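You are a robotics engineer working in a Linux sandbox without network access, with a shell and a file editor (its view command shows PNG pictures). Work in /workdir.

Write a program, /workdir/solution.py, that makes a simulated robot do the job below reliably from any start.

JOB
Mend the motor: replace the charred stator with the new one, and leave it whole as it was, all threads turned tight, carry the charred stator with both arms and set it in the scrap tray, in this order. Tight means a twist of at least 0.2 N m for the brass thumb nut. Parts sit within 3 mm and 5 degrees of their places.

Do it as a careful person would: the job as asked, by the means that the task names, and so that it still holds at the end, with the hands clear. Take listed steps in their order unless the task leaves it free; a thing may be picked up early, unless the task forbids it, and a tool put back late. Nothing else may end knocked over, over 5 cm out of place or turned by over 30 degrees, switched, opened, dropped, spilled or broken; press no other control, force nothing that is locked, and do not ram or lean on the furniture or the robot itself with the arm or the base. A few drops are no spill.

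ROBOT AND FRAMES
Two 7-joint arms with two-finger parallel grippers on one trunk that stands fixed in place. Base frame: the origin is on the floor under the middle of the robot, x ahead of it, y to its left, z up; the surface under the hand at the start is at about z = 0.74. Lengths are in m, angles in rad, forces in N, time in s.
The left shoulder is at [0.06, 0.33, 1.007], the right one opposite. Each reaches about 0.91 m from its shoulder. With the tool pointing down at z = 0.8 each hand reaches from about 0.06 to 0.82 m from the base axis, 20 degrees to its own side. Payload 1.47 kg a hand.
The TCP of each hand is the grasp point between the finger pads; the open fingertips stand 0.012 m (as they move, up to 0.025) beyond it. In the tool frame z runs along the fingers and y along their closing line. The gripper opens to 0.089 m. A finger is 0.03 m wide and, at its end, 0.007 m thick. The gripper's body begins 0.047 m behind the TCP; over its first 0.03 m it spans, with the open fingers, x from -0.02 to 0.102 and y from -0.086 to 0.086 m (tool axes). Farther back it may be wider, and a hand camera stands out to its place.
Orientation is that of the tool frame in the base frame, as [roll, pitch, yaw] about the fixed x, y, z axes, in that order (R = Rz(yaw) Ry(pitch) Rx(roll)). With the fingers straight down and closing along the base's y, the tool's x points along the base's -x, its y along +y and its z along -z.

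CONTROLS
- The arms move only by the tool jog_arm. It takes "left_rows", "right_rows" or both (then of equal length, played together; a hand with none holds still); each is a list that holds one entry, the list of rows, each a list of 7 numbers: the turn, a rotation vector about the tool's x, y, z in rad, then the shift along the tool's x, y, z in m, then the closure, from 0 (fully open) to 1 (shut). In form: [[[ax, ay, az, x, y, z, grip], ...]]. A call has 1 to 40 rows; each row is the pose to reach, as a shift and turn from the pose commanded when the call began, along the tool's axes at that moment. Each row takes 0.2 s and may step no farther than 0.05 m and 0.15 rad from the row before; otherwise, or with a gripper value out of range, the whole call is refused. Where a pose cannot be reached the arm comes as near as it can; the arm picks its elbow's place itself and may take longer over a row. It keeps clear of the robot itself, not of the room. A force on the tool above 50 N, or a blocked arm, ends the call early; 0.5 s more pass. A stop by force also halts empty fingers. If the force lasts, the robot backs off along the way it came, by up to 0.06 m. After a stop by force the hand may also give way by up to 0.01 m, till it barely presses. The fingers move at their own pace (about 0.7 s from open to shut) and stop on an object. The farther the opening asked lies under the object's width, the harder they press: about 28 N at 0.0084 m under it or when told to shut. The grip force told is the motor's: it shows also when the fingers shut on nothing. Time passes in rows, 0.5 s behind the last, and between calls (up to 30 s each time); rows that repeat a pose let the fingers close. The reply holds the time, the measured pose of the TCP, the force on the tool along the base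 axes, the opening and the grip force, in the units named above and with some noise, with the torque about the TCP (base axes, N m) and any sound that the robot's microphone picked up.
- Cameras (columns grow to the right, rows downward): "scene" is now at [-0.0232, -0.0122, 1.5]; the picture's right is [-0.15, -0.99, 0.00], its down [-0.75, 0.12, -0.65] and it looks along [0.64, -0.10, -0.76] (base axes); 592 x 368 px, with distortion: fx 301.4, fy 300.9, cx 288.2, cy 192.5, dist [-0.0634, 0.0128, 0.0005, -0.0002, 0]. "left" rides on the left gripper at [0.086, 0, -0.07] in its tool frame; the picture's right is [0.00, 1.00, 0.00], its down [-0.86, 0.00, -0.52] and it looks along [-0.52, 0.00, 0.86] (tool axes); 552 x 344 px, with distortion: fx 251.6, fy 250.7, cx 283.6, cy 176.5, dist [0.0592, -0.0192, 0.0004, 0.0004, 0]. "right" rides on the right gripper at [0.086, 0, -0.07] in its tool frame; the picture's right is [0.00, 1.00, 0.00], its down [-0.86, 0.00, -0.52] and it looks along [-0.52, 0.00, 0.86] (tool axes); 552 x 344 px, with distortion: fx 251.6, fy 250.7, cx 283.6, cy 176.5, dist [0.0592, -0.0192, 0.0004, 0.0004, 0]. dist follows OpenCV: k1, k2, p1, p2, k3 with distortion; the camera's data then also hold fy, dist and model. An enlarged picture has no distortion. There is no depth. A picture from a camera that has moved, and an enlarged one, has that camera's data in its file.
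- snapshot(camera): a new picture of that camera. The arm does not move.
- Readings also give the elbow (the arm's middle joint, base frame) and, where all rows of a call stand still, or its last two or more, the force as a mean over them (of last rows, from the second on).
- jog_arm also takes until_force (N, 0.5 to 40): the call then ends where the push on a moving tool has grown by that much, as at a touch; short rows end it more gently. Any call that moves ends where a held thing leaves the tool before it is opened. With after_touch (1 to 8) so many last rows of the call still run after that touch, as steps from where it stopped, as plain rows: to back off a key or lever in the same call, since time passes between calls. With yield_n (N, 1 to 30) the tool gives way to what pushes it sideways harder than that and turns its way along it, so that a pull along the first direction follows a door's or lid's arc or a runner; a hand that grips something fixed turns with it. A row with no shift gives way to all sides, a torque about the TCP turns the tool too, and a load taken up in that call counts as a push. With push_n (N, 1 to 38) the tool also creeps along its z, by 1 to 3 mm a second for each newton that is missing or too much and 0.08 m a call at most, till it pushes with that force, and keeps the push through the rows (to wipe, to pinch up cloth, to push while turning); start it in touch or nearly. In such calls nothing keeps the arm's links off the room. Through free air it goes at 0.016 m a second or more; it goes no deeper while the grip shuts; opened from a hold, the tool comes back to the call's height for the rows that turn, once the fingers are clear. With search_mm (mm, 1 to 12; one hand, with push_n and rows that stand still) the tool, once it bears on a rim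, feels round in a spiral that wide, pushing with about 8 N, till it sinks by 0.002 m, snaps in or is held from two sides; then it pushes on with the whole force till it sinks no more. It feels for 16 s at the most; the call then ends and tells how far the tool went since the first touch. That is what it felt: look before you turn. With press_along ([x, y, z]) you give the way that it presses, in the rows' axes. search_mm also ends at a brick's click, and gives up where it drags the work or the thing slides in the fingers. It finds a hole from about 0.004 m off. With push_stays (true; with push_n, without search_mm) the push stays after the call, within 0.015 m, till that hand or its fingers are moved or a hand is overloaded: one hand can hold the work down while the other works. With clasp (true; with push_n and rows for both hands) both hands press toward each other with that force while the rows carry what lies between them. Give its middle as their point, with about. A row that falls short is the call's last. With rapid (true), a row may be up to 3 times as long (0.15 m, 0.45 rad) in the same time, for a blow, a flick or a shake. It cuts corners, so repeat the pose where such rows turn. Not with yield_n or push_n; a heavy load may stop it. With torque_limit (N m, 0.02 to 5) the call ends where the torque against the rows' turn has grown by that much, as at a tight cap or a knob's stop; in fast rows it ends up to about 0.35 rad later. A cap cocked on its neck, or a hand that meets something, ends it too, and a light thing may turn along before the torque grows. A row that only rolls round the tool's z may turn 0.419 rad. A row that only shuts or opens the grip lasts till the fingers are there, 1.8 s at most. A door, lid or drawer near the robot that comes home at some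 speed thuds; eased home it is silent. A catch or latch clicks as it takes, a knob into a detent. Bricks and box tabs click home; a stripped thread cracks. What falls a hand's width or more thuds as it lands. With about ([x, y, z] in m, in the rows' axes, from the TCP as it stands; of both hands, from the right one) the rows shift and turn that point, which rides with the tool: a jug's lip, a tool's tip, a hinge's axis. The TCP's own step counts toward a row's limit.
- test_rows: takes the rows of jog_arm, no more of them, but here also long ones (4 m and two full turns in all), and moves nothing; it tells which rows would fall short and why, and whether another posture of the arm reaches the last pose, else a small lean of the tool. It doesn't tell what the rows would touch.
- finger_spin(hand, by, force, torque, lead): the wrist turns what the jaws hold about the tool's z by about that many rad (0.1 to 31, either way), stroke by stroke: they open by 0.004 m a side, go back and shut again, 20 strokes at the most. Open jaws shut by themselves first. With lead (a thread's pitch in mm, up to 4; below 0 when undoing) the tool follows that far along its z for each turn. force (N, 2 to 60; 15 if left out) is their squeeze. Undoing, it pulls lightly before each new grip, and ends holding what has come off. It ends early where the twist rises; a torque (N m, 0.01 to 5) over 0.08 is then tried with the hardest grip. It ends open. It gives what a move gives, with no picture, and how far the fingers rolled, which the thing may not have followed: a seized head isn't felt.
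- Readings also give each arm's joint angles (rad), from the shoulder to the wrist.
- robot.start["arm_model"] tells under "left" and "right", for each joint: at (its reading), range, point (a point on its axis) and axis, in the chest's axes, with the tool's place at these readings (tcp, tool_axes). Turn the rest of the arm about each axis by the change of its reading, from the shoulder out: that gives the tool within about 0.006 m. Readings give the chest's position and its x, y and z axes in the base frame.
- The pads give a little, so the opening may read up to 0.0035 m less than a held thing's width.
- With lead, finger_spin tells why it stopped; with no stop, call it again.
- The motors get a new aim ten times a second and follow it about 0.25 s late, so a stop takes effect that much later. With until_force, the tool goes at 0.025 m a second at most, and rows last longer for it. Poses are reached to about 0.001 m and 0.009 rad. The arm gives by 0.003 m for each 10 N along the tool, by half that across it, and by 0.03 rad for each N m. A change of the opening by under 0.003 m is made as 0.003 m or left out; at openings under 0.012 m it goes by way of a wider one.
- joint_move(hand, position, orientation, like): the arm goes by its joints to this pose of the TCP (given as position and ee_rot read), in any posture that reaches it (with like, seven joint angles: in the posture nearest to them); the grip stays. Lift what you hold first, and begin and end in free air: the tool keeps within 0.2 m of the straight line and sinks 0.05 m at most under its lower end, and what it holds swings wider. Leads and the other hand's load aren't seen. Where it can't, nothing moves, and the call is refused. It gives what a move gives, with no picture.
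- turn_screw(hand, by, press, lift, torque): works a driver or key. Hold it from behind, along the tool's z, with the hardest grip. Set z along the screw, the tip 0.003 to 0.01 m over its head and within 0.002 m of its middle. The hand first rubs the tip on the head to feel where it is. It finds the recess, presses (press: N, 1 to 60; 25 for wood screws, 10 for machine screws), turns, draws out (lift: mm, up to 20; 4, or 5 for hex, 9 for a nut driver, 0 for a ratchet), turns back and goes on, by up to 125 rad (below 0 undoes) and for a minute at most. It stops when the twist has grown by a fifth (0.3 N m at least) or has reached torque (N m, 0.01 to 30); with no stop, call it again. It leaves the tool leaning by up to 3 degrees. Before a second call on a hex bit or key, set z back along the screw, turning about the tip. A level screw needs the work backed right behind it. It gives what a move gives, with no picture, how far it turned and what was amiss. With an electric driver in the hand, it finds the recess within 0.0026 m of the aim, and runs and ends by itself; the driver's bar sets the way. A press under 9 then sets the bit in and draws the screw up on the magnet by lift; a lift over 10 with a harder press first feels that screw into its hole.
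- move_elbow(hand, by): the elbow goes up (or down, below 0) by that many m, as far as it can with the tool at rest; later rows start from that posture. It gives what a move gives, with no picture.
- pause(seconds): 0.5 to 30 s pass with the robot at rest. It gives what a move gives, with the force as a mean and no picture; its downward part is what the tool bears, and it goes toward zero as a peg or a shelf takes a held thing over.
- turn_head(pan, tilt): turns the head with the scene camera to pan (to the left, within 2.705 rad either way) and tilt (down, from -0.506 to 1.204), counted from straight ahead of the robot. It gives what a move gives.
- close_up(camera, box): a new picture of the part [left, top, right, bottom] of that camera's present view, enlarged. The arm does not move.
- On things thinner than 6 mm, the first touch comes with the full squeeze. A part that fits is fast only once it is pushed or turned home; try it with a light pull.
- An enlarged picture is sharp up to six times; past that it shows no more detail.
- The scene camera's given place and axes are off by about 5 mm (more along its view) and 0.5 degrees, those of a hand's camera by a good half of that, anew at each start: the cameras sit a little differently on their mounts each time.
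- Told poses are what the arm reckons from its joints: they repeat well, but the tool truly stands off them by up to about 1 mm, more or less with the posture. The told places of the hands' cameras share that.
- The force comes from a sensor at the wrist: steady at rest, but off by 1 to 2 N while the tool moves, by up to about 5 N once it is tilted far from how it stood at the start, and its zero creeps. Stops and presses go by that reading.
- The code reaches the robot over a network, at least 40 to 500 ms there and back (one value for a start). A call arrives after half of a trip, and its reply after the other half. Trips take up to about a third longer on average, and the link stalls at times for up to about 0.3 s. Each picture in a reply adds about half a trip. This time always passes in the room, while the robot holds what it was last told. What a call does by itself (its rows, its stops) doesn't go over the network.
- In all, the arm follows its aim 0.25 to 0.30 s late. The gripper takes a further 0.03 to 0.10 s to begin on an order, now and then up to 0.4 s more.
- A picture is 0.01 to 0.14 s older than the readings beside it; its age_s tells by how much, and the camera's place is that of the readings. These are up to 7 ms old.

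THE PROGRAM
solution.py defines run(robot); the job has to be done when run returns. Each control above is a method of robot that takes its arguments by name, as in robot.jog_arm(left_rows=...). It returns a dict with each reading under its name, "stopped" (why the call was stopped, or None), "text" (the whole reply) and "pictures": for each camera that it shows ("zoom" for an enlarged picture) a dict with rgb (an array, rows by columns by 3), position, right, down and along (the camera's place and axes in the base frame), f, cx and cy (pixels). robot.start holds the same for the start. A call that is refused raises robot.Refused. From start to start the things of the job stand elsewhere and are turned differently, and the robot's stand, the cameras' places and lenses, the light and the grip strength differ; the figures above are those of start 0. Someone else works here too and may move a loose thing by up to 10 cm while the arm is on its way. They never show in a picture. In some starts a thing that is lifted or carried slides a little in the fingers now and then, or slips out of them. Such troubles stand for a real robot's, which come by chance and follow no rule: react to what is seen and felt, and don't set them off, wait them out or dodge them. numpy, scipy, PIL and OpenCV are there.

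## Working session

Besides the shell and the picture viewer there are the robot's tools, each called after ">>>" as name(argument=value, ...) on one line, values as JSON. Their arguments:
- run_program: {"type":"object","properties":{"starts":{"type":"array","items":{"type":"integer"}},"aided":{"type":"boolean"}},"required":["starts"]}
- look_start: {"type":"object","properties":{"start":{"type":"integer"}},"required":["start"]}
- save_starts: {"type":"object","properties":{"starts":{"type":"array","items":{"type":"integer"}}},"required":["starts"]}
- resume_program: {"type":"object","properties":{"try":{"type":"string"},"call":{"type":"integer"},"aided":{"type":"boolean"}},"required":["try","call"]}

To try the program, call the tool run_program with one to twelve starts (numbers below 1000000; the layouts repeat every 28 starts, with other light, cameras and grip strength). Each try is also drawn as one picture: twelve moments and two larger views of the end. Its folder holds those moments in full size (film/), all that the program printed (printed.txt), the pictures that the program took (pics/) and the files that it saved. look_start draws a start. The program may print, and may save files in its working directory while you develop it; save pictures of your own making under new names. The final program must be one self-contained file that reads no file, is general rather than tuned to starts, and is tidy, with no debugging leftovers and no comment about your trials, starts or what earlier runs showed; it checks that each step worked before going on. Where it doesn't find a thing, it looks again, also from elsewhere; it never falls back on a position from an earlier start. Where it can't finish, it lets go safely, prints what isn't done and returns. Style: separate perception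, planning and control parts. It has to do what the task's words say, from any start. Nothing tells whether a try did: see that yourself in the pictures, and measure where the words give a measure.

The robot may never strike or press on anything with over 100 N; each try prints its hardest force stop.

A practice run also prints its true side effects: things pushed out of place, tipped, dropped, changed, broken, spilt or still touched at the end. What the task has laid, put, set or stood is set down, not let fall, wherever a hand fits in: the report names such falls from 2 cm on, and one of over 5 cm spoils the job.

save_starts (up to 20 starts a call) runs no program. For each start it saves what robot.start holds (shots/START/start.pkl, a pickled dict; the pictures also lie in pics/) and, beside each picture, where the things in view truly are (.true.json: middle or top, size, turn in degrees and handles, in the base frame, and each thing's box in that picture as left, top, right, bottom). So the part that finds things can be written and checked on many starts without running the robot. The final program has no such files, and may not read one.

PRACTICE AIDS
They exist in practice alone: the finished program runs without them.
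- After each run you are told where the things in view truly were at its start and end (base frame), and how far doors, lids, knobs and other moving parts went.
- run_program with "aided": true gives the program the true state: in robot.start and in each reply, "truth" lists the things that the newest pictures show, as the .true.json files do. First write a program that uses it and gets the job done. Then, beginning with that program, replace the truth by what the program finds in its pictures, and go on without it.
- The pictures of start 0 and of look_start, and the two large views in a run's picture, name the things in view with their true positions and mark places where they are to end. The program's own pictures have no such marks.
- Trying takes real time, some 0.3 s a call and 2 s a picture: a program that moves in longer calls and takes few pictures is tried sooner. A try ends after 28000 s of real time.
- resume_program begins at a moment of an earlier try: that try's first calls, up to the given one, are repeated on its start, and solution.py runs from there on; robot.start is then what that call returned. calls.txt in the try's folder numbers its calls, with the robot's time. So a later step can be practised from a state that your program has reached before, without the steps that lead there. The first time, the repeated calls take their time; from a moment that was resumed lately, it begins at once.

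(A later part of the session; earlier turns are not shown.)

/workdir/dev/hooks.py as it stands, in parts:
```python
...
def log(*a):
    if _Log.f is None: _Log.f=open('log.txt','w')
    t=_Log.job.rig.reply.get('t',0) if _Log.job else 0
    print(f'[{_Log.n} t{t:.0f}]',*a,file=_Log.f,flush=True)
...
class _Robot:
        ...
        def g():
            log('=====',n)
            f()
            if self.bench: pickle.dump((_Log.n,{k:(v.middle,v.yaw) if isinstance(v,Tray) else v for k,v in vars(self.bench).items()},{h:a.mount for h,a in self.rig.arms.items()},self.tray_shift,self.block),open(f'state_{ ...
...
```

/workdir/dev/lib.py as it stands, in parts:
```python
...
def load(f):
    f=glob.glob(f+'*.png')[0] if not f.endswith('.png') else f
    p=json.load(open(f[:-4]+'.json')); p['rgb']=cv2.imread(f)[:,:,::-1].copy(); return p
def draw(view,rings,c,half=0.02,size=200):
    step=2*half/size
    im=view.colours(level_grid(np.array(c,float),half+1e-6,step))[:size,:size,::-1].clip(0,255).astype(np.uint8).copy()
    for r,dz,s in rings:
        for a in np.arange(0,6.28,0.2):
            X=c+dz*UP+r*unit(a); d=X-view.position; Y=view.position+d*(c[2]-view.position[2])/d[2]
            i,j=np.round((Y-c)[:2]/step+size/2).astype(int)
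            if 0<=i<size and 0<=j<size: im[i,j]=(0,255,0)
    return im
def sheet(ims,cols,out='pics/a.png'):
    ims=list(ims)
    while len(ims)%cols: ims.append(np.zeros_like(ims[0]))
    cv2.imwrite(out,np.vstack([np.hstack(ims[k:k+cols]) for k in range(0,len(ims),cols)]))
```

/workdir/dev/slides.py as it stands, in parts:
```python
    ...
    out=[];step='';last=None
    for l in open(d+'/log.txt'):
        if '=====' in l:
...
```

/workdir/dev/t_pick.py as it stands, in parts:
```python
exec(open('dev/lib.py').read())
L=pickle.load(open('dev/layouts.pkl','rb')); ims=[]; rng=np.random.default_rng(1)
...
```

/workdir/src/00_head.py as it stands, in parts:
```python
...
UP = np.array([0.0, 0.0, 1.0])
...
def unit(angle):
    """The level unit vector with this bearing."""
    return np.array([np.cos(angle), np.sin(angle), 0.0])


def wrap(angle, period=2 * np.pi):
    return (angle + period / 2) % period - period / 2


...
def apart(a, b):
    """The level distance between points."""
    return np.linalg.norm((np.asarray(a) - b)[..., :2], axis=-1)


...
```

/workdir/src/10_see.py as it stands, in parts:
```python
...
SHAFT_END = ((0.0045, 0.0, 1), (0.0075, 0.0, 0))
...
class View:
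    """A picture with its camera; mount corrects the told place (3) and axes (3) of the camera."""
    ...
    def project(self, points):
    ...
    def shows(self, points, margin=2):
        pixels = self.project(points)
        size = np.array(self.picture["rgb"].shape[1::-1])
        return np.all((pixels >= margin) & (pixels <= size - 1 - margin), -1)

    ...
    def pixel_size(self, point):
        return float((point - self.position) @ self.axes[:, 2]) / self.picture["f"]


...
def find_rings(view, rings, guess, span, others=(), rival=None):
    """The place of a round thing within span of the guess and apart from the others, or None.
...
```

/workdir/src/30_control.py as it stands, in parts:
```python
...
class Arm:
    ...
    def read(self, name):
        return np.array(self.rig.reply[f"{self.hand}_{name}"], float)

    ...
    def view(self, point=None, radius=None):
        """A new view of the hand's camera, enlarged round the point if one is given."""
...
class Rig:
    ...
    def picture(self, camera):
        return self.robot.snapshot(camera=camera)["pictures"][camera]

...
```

View /tmp/v.png

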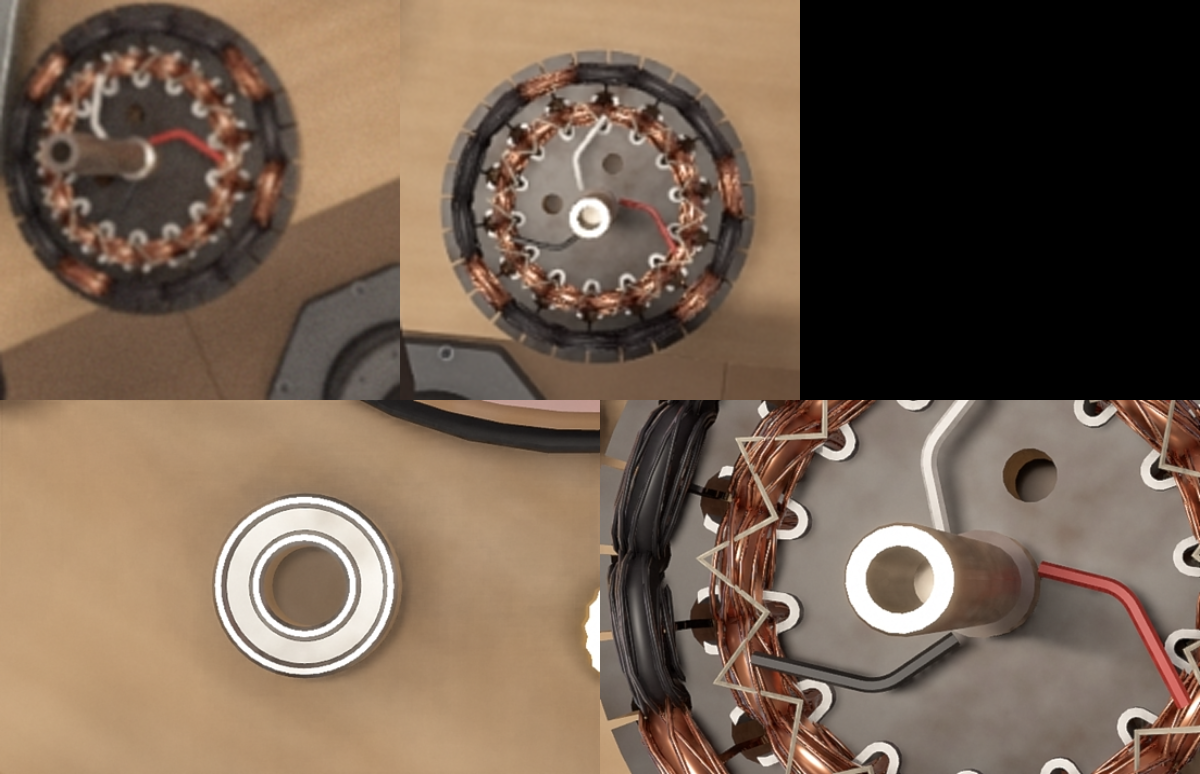

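```bash
cd /workdir && python3 - <<'E'
import cv2,numpy as np,glob,json
z=[cv2.resize(cv2.imread('runs/033_start29/pics/'+f),(600,374)) for f in ('409_zoom.png','1041_zoom.png')]
y=[cv2.resize(cv2.imread('runs/003_start0/pics/'+f),(600,374)) for f in ('003_zoom.png','004_zoom.png','005_zoom.png','006_zoom.png')]
cv2.imwrite('/tmp/v.png',np.vstack([np.hstack(z),np.hstack(y[:2]),np.hstack(y[2:])]))
E
```

```text
(no output)
```

View /tmp/v.png

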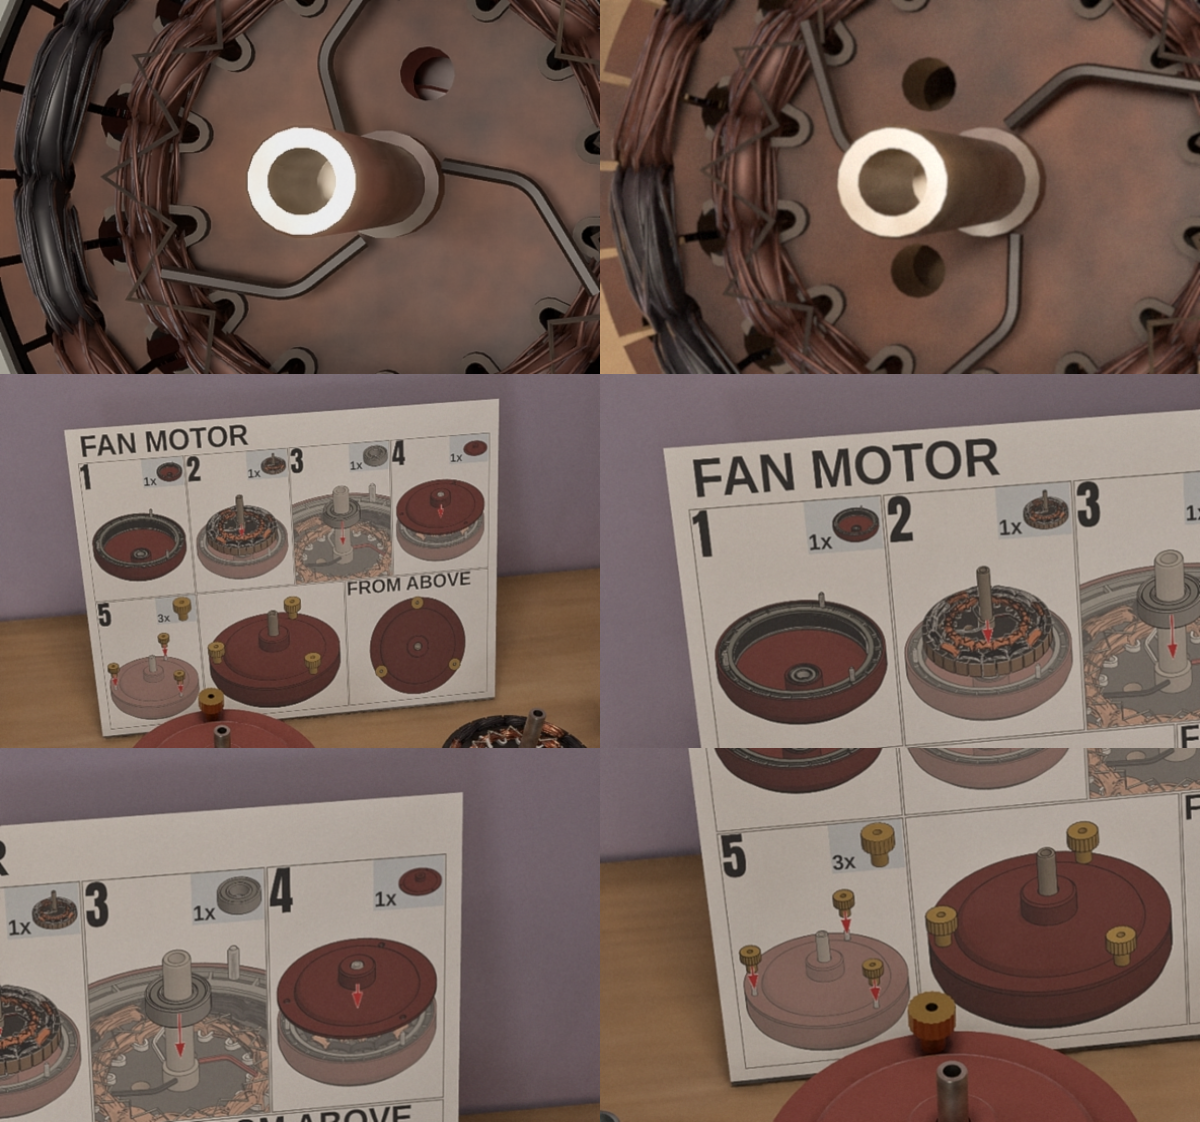

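```bash
cd /workdir && cat dev/lib.py | head -30; cat > dev/t_face.py <<'E'
exec(open('dev/lib.py').read())
import re
def pic(f):
    p=json.load(open(f[:-4]+'.json')); p['rgb']=cv2.imread(f)[...,::-1].copy(); return p
def face(view, top):
    radii, angles = np.arange(0.012, 0.04, 0.0004), np.arange(360) * np.pi / 180
    pts = top - 0.076 * UP + radii[:, None, None] * np.array([unit(a) for a in angles])
    tones = cv2.GaussianBlur(view.tones(pts), (0, 0), 1.0)
    edges = np.linalg.norm(np.gradient(tones, axis=(0, 1)), axis=(0, 3))
    edges = cv2.GaussianBlur(edges / (edges + 2*np.median(edges)), (0, 0), 1.5)
    a,b=view.project(top)[None,None],view.project(top-.076*UP)[None,None]; px=view.project(pts)
    t=np.clip(((px-a)*(b-a)).sum(-1)/((b-a)**2).sum(),0,1); hid=np.linalg.norm(px-a-t[...,None]*(b-a),axis=-1)<.009/view.pixel_size(top)
    m=view.shows(pts)&~hid
    return (edges - (edges*m).sum(1, keepdims=True)/np.maximum(m.sum(1,keepdims=True),1))*m
ims=[]
for d in sorted(glob.glob('runs/033_start*')):
    L=open(d+'/log.txt').read()
    st=sorted(glob.glob(d+'/state_*.pkl'),key=lambda f:int(re.findall(r'\d+',f)[-1])); 
    if len(st)<10: continue
    S=pickle.load(open(st[6],'rb')); top=S[1]['motor']; mount=S[2]['right']
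    Z=sorted(glob.glob(d+'/pics/*_zoom.png'),key=lambda f:int(re.findall(r'\d+',f)[-1])); G=[]
    for f in Z:
        p=json.load(open(f[:-4]+'.json'))
        if apart(np.array(p['position']),top)<.06 and 1.0<p['position'][2]<1.04:
            v=View(pic(f),mount); o=find_rings(v,SHAFT_END,top,.006) if v.pixel_size(top)<.0002 else None
            if o is not None and cv2.Laplacian(v.picture['rgb'][...,1],cv2.CV_32F).std()>0: G.append((int(re.findall(r'\d+',f)[-1]),v,o))
    # open-motor views have many edges
    rich=[(n,v,o) for n,v,o in G if (np.linalg.norm(np.gradient(cv2.GaussianBlur(v.picture['rgb'][...,1].astype(np.float32),(0,0),2)),axis=0)>1).mean()>.13]
    ns=[n for n,_,_ in rich]; gap=np.argmax(np.diff(ns)>40)+1
    A=sum(face(v,o) for n,v,o in rich[gap-2:gap]); B=sum(face(v,o) for n,v,o in rich[gap:gap+2])
    c=np.fft.irfft((np.fft.rfft(A)*np.conj(np.fft.rfft(B))).sum(0))/np.sqrt((A**2).sum()*(B**2).sum()); k=np.argmax(c)
    second=max(c[i] for i in range(360) if abs(wrap(i-k,360))>15)
    y=re.findall(r'~new stato d \S+ \S+ z0.805 yaw (\S+)',L)
    print(d[9:],ns,'turn',wrap(k,360),f'{c[k]:.2f} {second:.2f}',y[:1]); ims.append(np.repeat(np.clip(np.vstack([A,B])*300+100,0,255).astype(np.uint8)[...,None],3,2))
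sheet(ims,3)
E
python3 dev/t_face.py
```

```text
import pickle,glob,json,sys,time
for _f in sorted(glob.glob('src/*.py')): exec(open(_f).read())
np.set_printoptions(precision=4,suppress=True,linewidth=200)
def load(f):
    f=glob.glob(f+'*.png')[0] if not f.endswith('.png') else f
    p=json.load(open(f[:-4]+'.json')); p['rgb']=cv2.imread(f)[:,:,::-1].copy(); return p
def draw(view,rings,c,half=0.02,size=200):
    step=2*half/size
    im=view.colours(level_grid(np.array(c,float),half+1e-6,step))[:size,:size,::-1].clip(0,255).astype(np.uint8).copy()
    for r,dz,s in rings:
        for a in np.arange(0,6.28,0.2):
            X=c+dz*UP+r*unit(a); d=X-view.position; Y=view.position+d*(c[2]-view.position[2])/d[2]
            i,j=np.round((Y-c)[:2]/step+size/2).astype(int)
            if 0<=i<size and 0<=j<size: im[i,j]=(0,255,0)
    return im
def sheet(ims,cols,out='pics/a.png'):
    ims=list(ims)
    while len(ims)%cols: ims.append(np.zeros_like(ims[0]))
    cv2.imwrite(out,np.vstack([np.hstack(ims[k:k+cols]) for k in range(0,len(ims),cols)]))
start10 [9, 29, 369, 371, 409, 411, 546, 548, 577, 579, 607, 609] turn -51.0 0.10 0.09 ['-109.0']
start12 [9, 29, 63, 371, 373, 421, 423, 542, 544, 568, 570] turn 135.0 0.15 0.10 ['-65.0']
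start14 [10, 12, 30, 48, 68, 380, 382, 426, 428, 543, 545, 576, 578] turn 53.0 0.07 0.07 ['-115.0']
start2 [347, 349, 459, 461, 583, 585, 626, 628, 632, 634] turn 0.0 0.84 0.24 ['-79.0']
start29 [9, 11, 29, 44, 46, 63, 66, 335, 337, 365, 367, 409, 411, 531, 533, 561, 563] turn 0.0 0.97 0.87 ['-114.0']
start31 [9, 11, 29, 369, 371, 410, 412, 548, 550, 587, 589] turn -82.0 0.11 0.11 ['-106.0']Traceback (most recent call last):
  File "/workdir/dev/t_face.py", line 31, in <module>
    c=np.fft.irfft((np.fft.rfft(A)*np.conj(np.fft.rfft(B))).sum(0))/np.sqrt((A**2).sum()*(B**2).sum()); k=np.argmax(c)
                    ~~~~~~~~~~~^^^
    n = a.shape[axis]
        ~~~~~~~^^^^^^
IndexError: tuple index out of range
```

```bash
cd /workdir && python3 - <<'E'
s=open('dev/t_face.py').read()
s=s.replace("rich=[(n,v,o) for n,v,o in G if (np","rich=[g for g in G if 380<g[0]<700] or [(n,v,o) for n,v,o in G if (np").replace("gap=np.argmax(np.diff(ns)>40)+1","gap=np.argmax(np.diff(ns)>95)+1")
open('dev/t_face.py','w').write(s)
E
python3 dev/t_face.py 2>&1 | cut -c1-140
```

```text
start10 [409, 411, 546, 548, 577, 579, 607, 609] turn 19.0 0.90 0.28 ['-109.0']
start12 [421, 423, 542, 544, 568, 570] turn -25.0 0.77 0.33 ['-65.0']
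start14 [382, 426, 428, 543, 545, 576, 578] turn 25.0 0.85 0.31 ['-115.0']
start2 [459, 461, 583, 585, 626, 628, 632, 634] turn -12.0 0.92 0.28 ['-79.0']
start29 [409, 411, 531, 533, 561, 563] turn 24.0 0.86 0.29 ['-114.0']
start31 [410, 412, 548, 550, 587, 589] turn 16.0 0.91 0.26 ['-106.0']
start33 [417, 419, 538, 540, 581, 584] turn 33.0 0.84 0.27 ['-124.0']
start39 [390, 393, 521, 523, 551, 553] turn -11.0 0.92 0.29 ['-79.0']
start43 [409, 411, 549, 551, 588, 590] turn 28.0 0.87 0.29 ['-118.0']
start52 [394, 396, 528, 531, 562, 564] turn 2.0 0.94 0.29 ['-92.0']
start9 [401, 403, 538, 540, 577, 579] turn 0.0 0.95 0.28 ['-91.0']
```

View /workdir/pics/a.png

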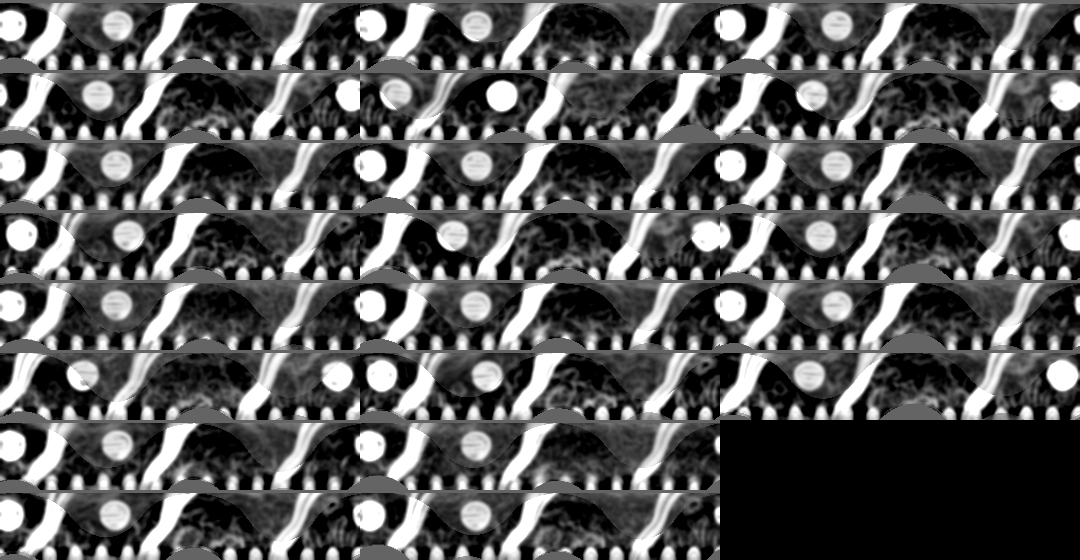

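```bash
cd /workdir && wc -l src/*.py && cat mk.sh && cat src/00_head.py
```

```text
  114 src/00_head.py
  353 src/10_see.py
  508 src/20_plan.py
  449 src/30_control.py
  620 src/40_job.py
 2044 total
#!/bin/bash
cd /workdir; if [ "$1" = final ]; then cat src/*.py > solution.py; else cat src/*.py dev/hooks.py "$@" > solution.py; fi; python3 -m py_compile solution.py && python3 -m pyflakes solution.py 2>/dev/null | head; wc -l solution.py
"""Mend the fan motor: swap its charred stator for the new one and scrap the charred one.

The file has four parts: perception (pictures to places), planning (places to poses), control
(poses to robot calls) and the job, which runs the steps in their order and checks each one.
Lengths are in m, angles in rad, forces in N. Places are in the robot's base frame, and the place
of a round thing is the middle of its top.
"""
from contextlib import suppress
from dataclasses import dataclass, replace
from itertools import product

import cv2
import numpy as np
from scipy.optimize import least_squares
from scipy.spatial.transform import Rotation

UP = np.array([0.0, 0.0, 1.0])
THIRD = 2 * np.pi / 3

# Sizes of the things. A name that ends in _Z is the height of a top above the floor.
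TABLE_Z = 0.74
MOTOR_RADIUS, STUD_CIRCLE, DOME_RADIUS = 0.098, 0.088, 0.074
CORE_Z, RIM_Z, FLANGE_Z, DOME_Z, BEARING_Z, STUD_Z = 0.789, 0.793, 0.797, 0.8085, 0.810, 0.811
NUT_Z, HUB_Z, SHAFT_Z = 0.825, 0.829, 0.865
NUT_HEIGHT, BEARING_HEIGHT, COVER_HEIGHT, STATOR_HEIGHT = 0.028, 0.011, 0.036, 0.12
HEAD_RADIUS, HEAD_HEIGHT, STEM_RADIUS = 0.012, 0.012, 0.0065  # of a thumb nut
STATOR_RADIUS, STATOR_WEIGHT, COVER_WEIGHT = 0.076, 17.0, 3.2
STATOR_LEAN = 0.25  # of a stator that rests on its stub and its rim
BLOCK_RADIUS, BLOCK_Z, BLOCK_LIFT = 0.045, 0.77, 0.014
TRAY_HALF, TRAY_WALL, TRAY_RIM_Z, TRAY_FLOOR_Z = 0.11, 0.003, 0.775, 0.744
LEAD, THREAD_TURN = 0.001 / (2 * np.pi), 40.0  # rise per rad, and the turn from loose to seated
TIGHT = 0.2  # N m

# The parts go by these names, and the nuts by the numbers of their studs.
HEIGHTS = {"bearing": BEARING_HEIGHT, "cover": COVER_HEIGHT, "charred": STATOR_HEIGHT, "new": STATOR_HEIGHT}
SMALL_PARTS = (0, 1, 2, "bearing")


class Trouble(Exception):
    """A step that could not be done."""


class Mishap(Trouble):
    """A step that went wrong, but is worth beginning again."""


def unit(angle):
    """The level unit vector with this bearing."""
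    return np.array([np.cos(angle), np.sin(angle), 0.0])


def wrap(angle, period=2 * np.pi):
    return (angle + period / 2) % period - period / 2


def at_height(points, z):
    return np.asarray(points) * [1, 1, 0] + z * UP


def apart(a, b):
    """The level distance between points."""
    return np.linalg.norm((np.asarray(a) - b)[..., :2], axis=-1)


def direction(start, end):
    """The bearing of the way from start to end."""
    way = np.asarray(end) - start
    return np.arctan2(way[..., 1], way[..., 0])


def height_of(name):
    return HEIGHTS.get(name, NUT_HEIGHT)


def triad(centre, yaw, z):
    """The three places on the stud circle."""
    return [at_height(centre + STUD_CIRCLE * unit(yaw + k * THIRD), z) for k in range(3)]


@dataclass(frozen=True)
class Part:
    """A loose nut or bearing: the point under its middle on what it rests on, and the way from its
    lower end to its upper end as it is meant to stand."""

    foot: np.ndarray
    axis: np.ndarray

    @property
    def upright(self):
        return self.axis[2] > 0.5

    @property
    def lying(self):
        return abs(self.axis[2]) < 0.5


@dataclass(frozen=True)
class Tray:
    """The square tray; its yaw lies within 45 degrees of straight ahead."""

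    middle: np.ndarray
    yaw: float

    @property
    def axes(self):
        """The normals of its far wall and of its left wall."""
        return np.array([unit(self.yaw), unit(self.yaw + np.pi / 2)])

    def distance(self, points):
        beyond = np.abs((np.asarray(points) - self.middle) @ self.axes.T) - TRAY_HALF
        return np.linalg.norm(np.maximum(beyond, 0), axis=-1)

    def slid(self, legs):
        return Tray(self.middle + np.asarray(legs) @ self.axes, self.yaw)
```

```bash
cd /workdir && cat src/30_control.py
```

```text
# ------------------------------------------------------------------------------------------------
# Control
# ------------------------------------------------------------------------------------------------

class Slip(Mishap):
    """The fingers do not have the thing as they should have it."""


class Short(Mishap):
    """An arm did not get as far as it was told to go."""


class Arm:
    """One arm: it turns poses into rows, and keeps count of the pose that was last commanded."""

    def __init__(self, rig, hand):
        self.rig, self.hand, self.width = rig, hand, OPEN
        self.mount, self.height_error = np.zeros(6), 0.0  # of its camera, and of the heights that it sees
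        self.resting, axes = False, self.axes
        self.command = self.position, axes
        heading = bearing(hand, self.position) + SIDE[hand] * self.read("joint angles")[6]
        heading += wrap(np.arctan2(axes[0, 1], -axes[1, 1]) - heading)
        self.aim = Pose(self.position, heading, np.arcsin(axes[:, 2] @ unit(heading)))
        self.lens = rig.reply["pictures"][hand]
        self.lens_place = (self.lens["position"] - self.position) @ axes
        self.lens_axes = {name: self.lens[name] @ axes for name in ("right", "down", "along")}

    def read(self, name):
        return np.array(self.rig.reply[f"{self.hand}_{name}"], float)

    @property
    def position(self):
        return self.read("position")

    @property
    def axes(self):
        return Rotation.from_euler("xyz", self.read("ee_rot")).as_matrix()

    @property
    def force(self):
        return self.read("mean force" if f"{self.hand}_mean force" in self.rig.reply else "force")

    def error(self, pose):
        """The shift and the turn from this pose to the measured one."""
        return self.position - pose.position, Rotation.from_matrix(self.axes @ pose.axes.T).as_rotvec()

    def misses(self, pose):
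        shift, turn = self.error(pose)
        return np.linalg.norm(shift) > 0.008 or np.linalg.norm(turn) > 0.06

    def rows(self, path, lead):
        """The rows for a path, which is a list of poses with the opening at each. The way to the
        first pose is split into lead rows."""
        origin, axes = self.command
        rows, turn = [], np.zeros(3)
        for pose, width in path:
            short = Rotation.from_matrix(axes.T @ pose.axes).as_rotvec()
            long = short * (1 - 2 * np.pi / max(np.linalg.norm(short), 1e-6))
            turn = min((short, long), key=lambda option: np.linalg.norm(option - turn))
            rows.append([float(x) for x in (*turn, *((pose.position - origin) @ axes), 1 - width / OPEN)])
        return [[x * k / lead for x in rows[0][:6]] + rows[0][6:] for k in range(1, lead)] + rows

    def arrive(self, path, stopped):
        """Take note of where a call left the arm: at the path's end, or where it was stopped."""
        poses = [self.aim] + [pose for pose, _ in path]
        self.aim, self.width = path[-1]
        if stopped:
            position, axes = self.position, self.axes
            self.aim = min((a.blend(b, share) for a, b in zip(poses, poses[1:]) for share in np.linspace(0, 1, 11)),
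                           key=lambda p: np.linalg.norm(p.position - position) + 0.02 * np.linalg.norm(p.axes - axes))
            if "row's line" not in stopped:
                self.aim, self.command = Pose(position, *self.aim.angles), (position, axes)
                return
        self.command = self.aim.position, self.aim.axes

    def line(self, goal, step=0.04, width=None, start=None):
        start = start or self.aim
        count = int(np.ceil(max(np.linalg.norm(goal.position - start.position) / step,
                                np.abs(goal.angles - start.angles).sum() / 0.13, 1)))
        return [(start.blend(goal, k / count), self.width if width is None else width) for k in range(1, count + 1)]

    def high_way(self, goal):
        """The poses over this one and over the goal between which the hand clears all on the table."""
        height = min(max(self.aim.position[2], goal.position[2]), TRAVEL_Z)
        if apart(self.aim.position, goal.position) > 0.1 or np.abs(goal.angles - self.aim.angles).max() > 0.2 \
                or height < TRAVEL_Z - 0.04:
            height = TRAVEL_Z
        return [pose.shifted(max(height - pose.position[2], 0) * UP) for pose in (self.aim, goal)]

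    def route(self, goal, width=None, way=None):
        """A path to the goal along this way, or else along the high one."""
        way, path = way or self.high_way(goal), []
        for start, end in zip([self.aim] + way, way + [goal]):
            if np.any(start.position != end.position) or end is goal or np.any(start.angles != end.angles):
                path += self.line(end, 0.03, width, start)
        return [(within_reach(self.hand, pose), opening) for pose, opening in path]

    def go(self, goal, width=None, way=None):
        path = self.route(goal, width, way)
        self.rig.play({self: path + path[-1:]})

    def travel(self, goal, width=None, plain=False, way=None):
        """Go to a pose. If the arm falls short, or ends up twisted where it should be plain, it is
        straightened and goes again."""
        if self.resting:
            self.straighten()
        try:
            self.go(goal, width, way)
            joints = self.read("joint angles")
            if not plain or (abs(joints[2]) < 1.6 and abs(joints[4]) < 2.2):
                return
        except Short:
            pass
        self.straighten()
        self.go(goal, width)

    def straighten(self):
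        """Undo the twist that the arm's joints gather as they go. At this pose the upper arm stands
        upright, so the joints can turn against each other while the tool stays where it is."""
        robot, pose = self.rig.robot, Pose([0.53, 0.33 * SIDE[self.hand], 1.0], 0.0)
        self.resting = False
        with suppress(Short):
            self.go(pose)
        if self.misses(pose) or np.abs(self.read("joint angles")[::2]).max() > 0.7:
            robot.move_elbow(hand=self.hand, by=0.3)
            self.rig.reply = robot.joint_move(hand=self.hand, position=pose.position.tolist(),
                                              orientation=[np.pi, 0.0, 0.0], like=[0, 0, 0, 2.0, 0, 1.2, 0])
            self.aim, self.command = pose, (pose.position, pose.axes)

    def trim(self, shift, turn):
        """Count part of an error as an error of the command, which the next rows then make good."""
        self.command = (self.command[0] + 0.6 * np.clip(shift, -0.004, 0.004),
                        Rotation.from_rotvec(0.6 * np.clip(turn, -0.02, 0.02)).as_matrix() @ self.command[1])

    def view(self, point=None, radius=None):
        """A new view of the hand's camera, enlarged round the point if one is given."""
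        if point is not None:
            lens = dict(self.lens, position=self.position + self.axes @ self.lens_place,
                        **{name: self.axes @ axis for name, axis in self.lens_axes.items()})
            view, size = View(lens, self.mount), np.array(lens["rgb"].shape[1::-1])
            half = size / 2 * max(2 * radius / view.pixel_size(point) / size[1], 1 / 5)
            if half[1] < 0.4 * size[1]:
                middle = np.clip(view.project(point), half, size - half)
                box = [int(x) for x in (*(middle - half), *(middle + half))]
                return View(self.rig.robot.close_up(camera=self.hand, box=box)["pictures"]["zoom"], self.mount)
        return View(self.rig.picture(self.hand), self.mount)


class Rig:
    """The robot with its two arms."""

    def __init__(self, robot):
        self.robot, self.reply, self.astray = robot, robot.start, False
        self.arms = {hand: Arm(self, hand) for hand in SIDE}

    def picture(self, camera):
        return self.robot.snapshot(camera=camera)["pictures"][camera]

    def play(self, paths, **options):
        """Play the arms' paths together; true if they ended at a touch that was asked for."""
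        length = max(len(path) for path in paths.values())
        paths = {arm: path + path[-1:] * (length - len(path)) for arm, path in paths.items()}
        for first in range(0, length, 37):
            parts = {arm: path[first:first + 37] for arm, path in paths.items()}
            rows = {f"{arm.hand}_rows": [arm.rows(part, 4 if self.astray else 1)] for arm, part in parts.items()}
            self.reply = self.robot.jog_arm(**rows, **options)
            stopped = self.reply["stopped"]
            short = "out of reach" in self.reply["text"] and any(arm.misses(part[-1][0]) for arm, part in parts.items())
            for arm, part in parts.items():
                arm.arrive(part, stopped or ("out of reach" if short else None))
            touched = bool(stopped) and "asked" in stopped
            self.astray = not touched and bool(stopped or short)
            if touched:
                return True
            if stopped:
                raise (Slip if "left the tool" in stopped else Trouble)(stopped.split(";")[0])
            if short:
                raise Short("an arm does not reach its place")
        return False

    def stand(self, arms, rows=1):
        self.play({arm: [(arm.aim, arm.width)] * rows for arm in arms})

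    def settle(self, arms):
        """Correct the commands till the free arms stand where they are meant to."""
        for _ in range(3):
            errors = {arm: arm.error(arm.aim) for arm in arms}
            if all(np.abs(shift).max() < 0.0004 and np.abs(turn).max() < 0.005 for shift, turn in errors.values()):
                return
            for arm in arms:
                arm.trim(*errors[arm])
            self.stand(arms)
        if any(arm.misses(arm.aim) for arm in arms):
            raise Short("an arm does not come to its place")

    def withdraw(self, *hands):
        """Bring these hands back beside the trunk, where they are out of the way and out of sight."""
        arms = [self.arms[hand] for hand in hands if not self.arms[hand].resting]
        goals = {arm: Pose([0.27, 0.39 * SIDE[arm.hand], 1.02], np.clip(arm.aim.angles[0], -2.0, 2.0)) for arm in arms}
        try:
            if arms:
                self.play({arm: arm.route(goals[arm], OPEN) for arm in arms})
        except Short:
            for arm in arms:
                arm.travel(goals[arm], OPEN)
        for arm in arms:
            arm.resting = True

    def handiest(self, point):
        """The hand to look at a point with; one that is out already is worth a longer reach."""
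        return min(SIDE, key=lambda hand: apart(shoulder(hand), point) + 0.15 * self.arms[hand].resting)

    def use(self, hand):
        """This hand's arm, with the other one out of its way."""
        self.withdraw(other_hand(hand))
        return self.arms[hand]


class Hold:
    """A thing in one hand or in both. It is steered by its top and by its heading."""

    def __init__(self, rig, grip, top, heading):
        self.rig, self.top, self.heading = rig, np.array(top), heading
        self.pinches = {rig.arms[pinch.hand]: pinch for pinch in grip}
        self.origin, self.peak_z = (grip, self.top, heading), self.top[2]
        self.tare, self.weight, self.shut, self.taken = np.zeros(3), 0.0, False, False

    @property
    def hand(self):
        return next(iter(self.pinches)).hand

    @property
    def force(self):
        return sum(arm.force for arm in self.pinches) - self.tare

    def _width(self, arm):
        return 0.0 if self.shut else self.pinches[arm].opening

    def _follow(self, places, **options):
        """Move through places, each a top and a heading; true if a touch ended the move."""
        paths = {arm: [(pinch.pose(*place), self._width(arm)) for place in places]
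                 for arm, pinch in self.pinches.items()}
        try:
            return self.rig.play(paths, **options)
        finally:
            self._take_note()

    def _take_note(self):
        arm, pinch = next(iter(self.pinches.items()))
        self.heading = arm.aim.angles[0] - pinch.turn
        self.top = np.mean([arm.aim.position - pinch.pose(np.zeros(3), self.heading).position
                            for arm, pinch in self.pinches.items()], 0)
        self.peak_z = max(self.peak_z, self.top[2])

    def move(self, top=None, heading=None, step=0.01, turn=0.135, **options):
        top, heading = self.top if top is None else top, self.heading if heading is None else heading
        count = int(np.ceil(max(np.linalg.norm(top - self.top) / step, abs(heading - self.heading) / turn, 1)))
        return self._follow([(self.top + k / count * (top - self.top), self.heading + k / count * (heading - self.heading))
                             for k in range(1, count + 1)], **options)

    def jaws(self, shut):
        self.shut = shut
        self._follow([(self.top, self.heading)])

    @property
    def error(self):
        """How far the thing stands from where it is meant to, by the arms' own reckoning."""
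        return np.mean([arm.error(arm.aim)[0] for arm in self.pinches], 0)

    def trim(self):
        """Correct the commands for the next move; two hands on one thing get the same correction."""
        shift = self.error
        for arm in self.pinches:
            arm.trim(shift, arm.error(arm.aim)[1] if len(self.pinches) == 1 else np.zeros(3))

    @property
    def grips(self):
        """For each hand, whether its opening says that the thing is between the fingers."""
        return [self.shut and abs(arm.read("gripper_width") - pinch.width) < 0.0045 for arm, pinch in self.pinches.items()]

    def check(self):
        if not all(self.grips):
            raise Slip("the fingers have not got hold of it")

    def _approach(self):
        """Bring the open fingers to a little way before the thing; gives the poses at the thing."""
        poses = {arm: pinch.pose(self.top, self.heading) for arm, pinch in self.pinches.items()}
        for arm in sorted(poses, key=lambda a: a.aim.position[0], reverse=True):
            arm.travel(poses[arm].backed(0.06), self._width(arm), plain=True)
        self.rig.settle(list(poses))
        return poses

    def drag(self, goal):
        """Press the fingertips on the thing's top and draw it to the goal."""
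        z = self.top[2]
        self._approach()
        self._take_note()
        if not self.lower(z + 0.008, 3.0, 0.004) and self.lower(z - 0.008, 5.0):
            self._follow([(self.top, self.heading)] * 5, push_n=6)
            self.move(at_height(goal, self.top[2]), step=0.004, push_n=6)

    def take(self):
        """Come in along the fingers, feeling for anything in the way, and shut them."""
        poses = self._approach()
        if self.rig.play({arm: arm.line(pose, 0.005) for arm, pose in poses.items()}, until_force=5):
            if any(np.linalg.norm(arm.position - pose.position) > 0.004 for arm, pose in poses.items()):
                raise Slip("something is in the fingers' way")
        self.rig.settle(list(poses))
        self.rig.stand(poses, 3)
        self.tare = self.tare + self.force
        self.jaws(True)
        self.check()
        self.taken = True

    def release(self):
        """Open the fingers and draw them back along their own axis."""
        self.shut = False
        with suppress(Slip):
            self.rig.play({arm: [(arm.aim, self._width(arm))] * 2 for arm in self.pinches})
        self.rig.play({arm: arm.line(arm.aim.backed(0.06), 0.012, self._width(arm)) for arm in self.pinches})

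    def weigh(self):
        self.rig.stand(self.pinches, 3)
        self.weight = -self.force[2]
        return self.weight

    def lift(self, z, weight=0.0):
        """Raise the thing straight up to this height; a heavy one is weighed as soon as it is off."""
        self.move(self.top + 0.012 * UP, step=0.002)
        if weight and not 0.8 * weight - 1 < self.weigh() < 1.2 * weight + 3:
            raise Slip("the hands do not bear its weight")
        self.move(at_height(self.top, z), step=0.006)
        self.check()

    def carry(self, top, heading, grip=(), posts=None):
        """Bring the thing there. Two hands go up to that height and straight across; one hand goes
        low among the posts if they are given. With another grip the hand takes on that grip's lean."""
        self.pinches.update({self.rig.arms[pinch.hand]: pinch for pinch in grip})
        if len(self.pinches) > 1:
            if top[2] > self.top[2] + 0.001:
                self.move(at_height(self.top, top[2]), step=0.004)
            self.move(top, heading, step=0.012, turn=0.05)
            self.weigh()
        else:
            (arm, pinch), = self.pinches.items()
            goal = pinch.pose(top, heading)
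            try:
                arm.travel(goal, plain=True, way=None if posts is None else low_way(arm.aim, goal, posts))
            finally:
                self._take_note()
        self.check()

    def lower(self, z, force=2.5, step=0.0012):
        """Go straight down toward this height; true if the thing touched before it got there. Two
        hands pass the load back and forth, so they go step by step and feel the sum of their forces."""
        if len(self.pinches) == 1:
            return self.move(at_height(self.top, z), step=step, until_force=force)
        while self.top[2] > z + 0.0001:
            self.move(at_height(self.top, max(self.top[2] - max(step, 0.0015), z)))
            if self.weight + self.force[2] > 0.7 * force:
                return True
        return False

    def set_down(self, z, slack=0.022):
        """Lower the thing till it stands, which should be with its top near this height."""
        touched = self.lower(z + 0.012, 3.0, 0.004) or self.lower(z - 0.012, 3.0, 0.0015)
        if not touched or self.top[2] > z + slack:
            raise Slip("it does not stand where it should")

    def gauge(self, z):
        """Touch down beside the hole, where the thing stops with its top at this height, to learn
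        how far it has slid down in the fingers."""
        middle = at_height(self.top, z + 0.007)
        self.move(self.top + 0.003 * unit(self.heading + np.pi / 2))
        if (self.lower(z + 0.004, 2.0, 0.002) or self.lower(z - 0.004, 2.0)) and self.top[2] > z + 0.0015:
            self.pinches = {arm: replace(pinch, depth=pinch.depth + z - self.top[2]) for arm, pinch in self.pinches.items()}
            self._take_note()
        self._follow([(at_height(self.top, middle[2]), self.heading)] * 2 + [(middle, self.heading)])

    def creep(self, z, force=2.5, stages=(0.004, 0.002, 0.0)):
        """Lower the thing to this height in stages, so that the arms' drag is made good on the way."""
        for stage in stages:
            if z + stage < self.top[2] - 0.0005:
                if self.lower(z + stage, force, 0.003):
                    return True
                self.trim()
        return False

    def feed(self, gate, shifts, force=2.5):
        """Lower the thing past the height at which it could catch. If it does, try it shifted: the
        way in which a chamfer pushed it if one did, else by the next of the shifts."""
        middle, places, free = self.top, [self.top + shift for shift in shifts[1:]], self.force
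        for count in range(len(shifts) + 8):
            if not (self.creep(gate + 0.002, force, (0.0,) if count else (0.004, 0.002, 0.0))
                    or self.lower(gate - 0.0045, force)) or self.top[2] < gate - 0.0035:
                return
            side = at_height(self.force - free, 0.0)
            if np.linalg.norm(side) > 1.4:
                places.insert(0, self.top + 0.001 * side / np.linalg.norm(side))
            over, place = max(self.top[2], gate) + 0.004, places.pop(0) if places else middle
            self._follow([(at_height(point, over), self.heading) for point in (self.top, place)])
            self.check()
            if place is middle:
                break
            free = self.force
        raise Slip("it does not go in")

    def stroke(self, heading, z, **options):
        """Turn a nut to this heading while following it to this height."""
        upright = not any(pinch.lean for pinch in self.pinches.values())
        return self.move(at_height(self.top, z), heading, turn=0.41 if upright or options.get("rapid") else 0.135,
                         **options)

    def regrip(self, pinch, heading, z):
        """Open, turn back to this heading and shut again in this pinch. The side force that the nut
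        puts on the fingers tells where its axis is, and the hand gives way to it."""
        force = self.force
        self.jaws(False)
        self._give_way(force - self.force)
        if pinch not in self.pinches.values() or abs(z - self.top[2]) > 0.001:
            self.pinches[self.rig.arms[pinch.hand]] = pinch
            self.move(at_height(self.top, z))
        self.stroke(heading, z)
        force = self.force
        self.jaws(True)
        self.check()
        self._give_way(self.force - force)

    def _give_way(self, force):
        self.top = self.top + 0.00012 * at_height(np.clip(force, -5, 5), 0.0)

    def comes_free(self):
        """Pull lightly; if the thing holds fast, go back."""
        top = self.top
        if not self.move(top + 0.0055 * UP, step=0.001, until_force=4):
            return True
        self.move(top)
        return False

    def twist(self, heading):
        """Turn on to this heading in small steps; gives the greatest twist that the nut took."""
        (arm, pinch), = self.pinches.items()
        twists = []
        for angle in np.linspace(self.heading, heading, int(abs(heading - self.heading) / 0.055))[1:]:
            self.move(heading=angle)
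            twists.append((arm.read("moment") + np.cross(arm.position - self.top, self.force))[2])
        return np.convolve(twists, [0.5, 0.5], "valid").max()
```

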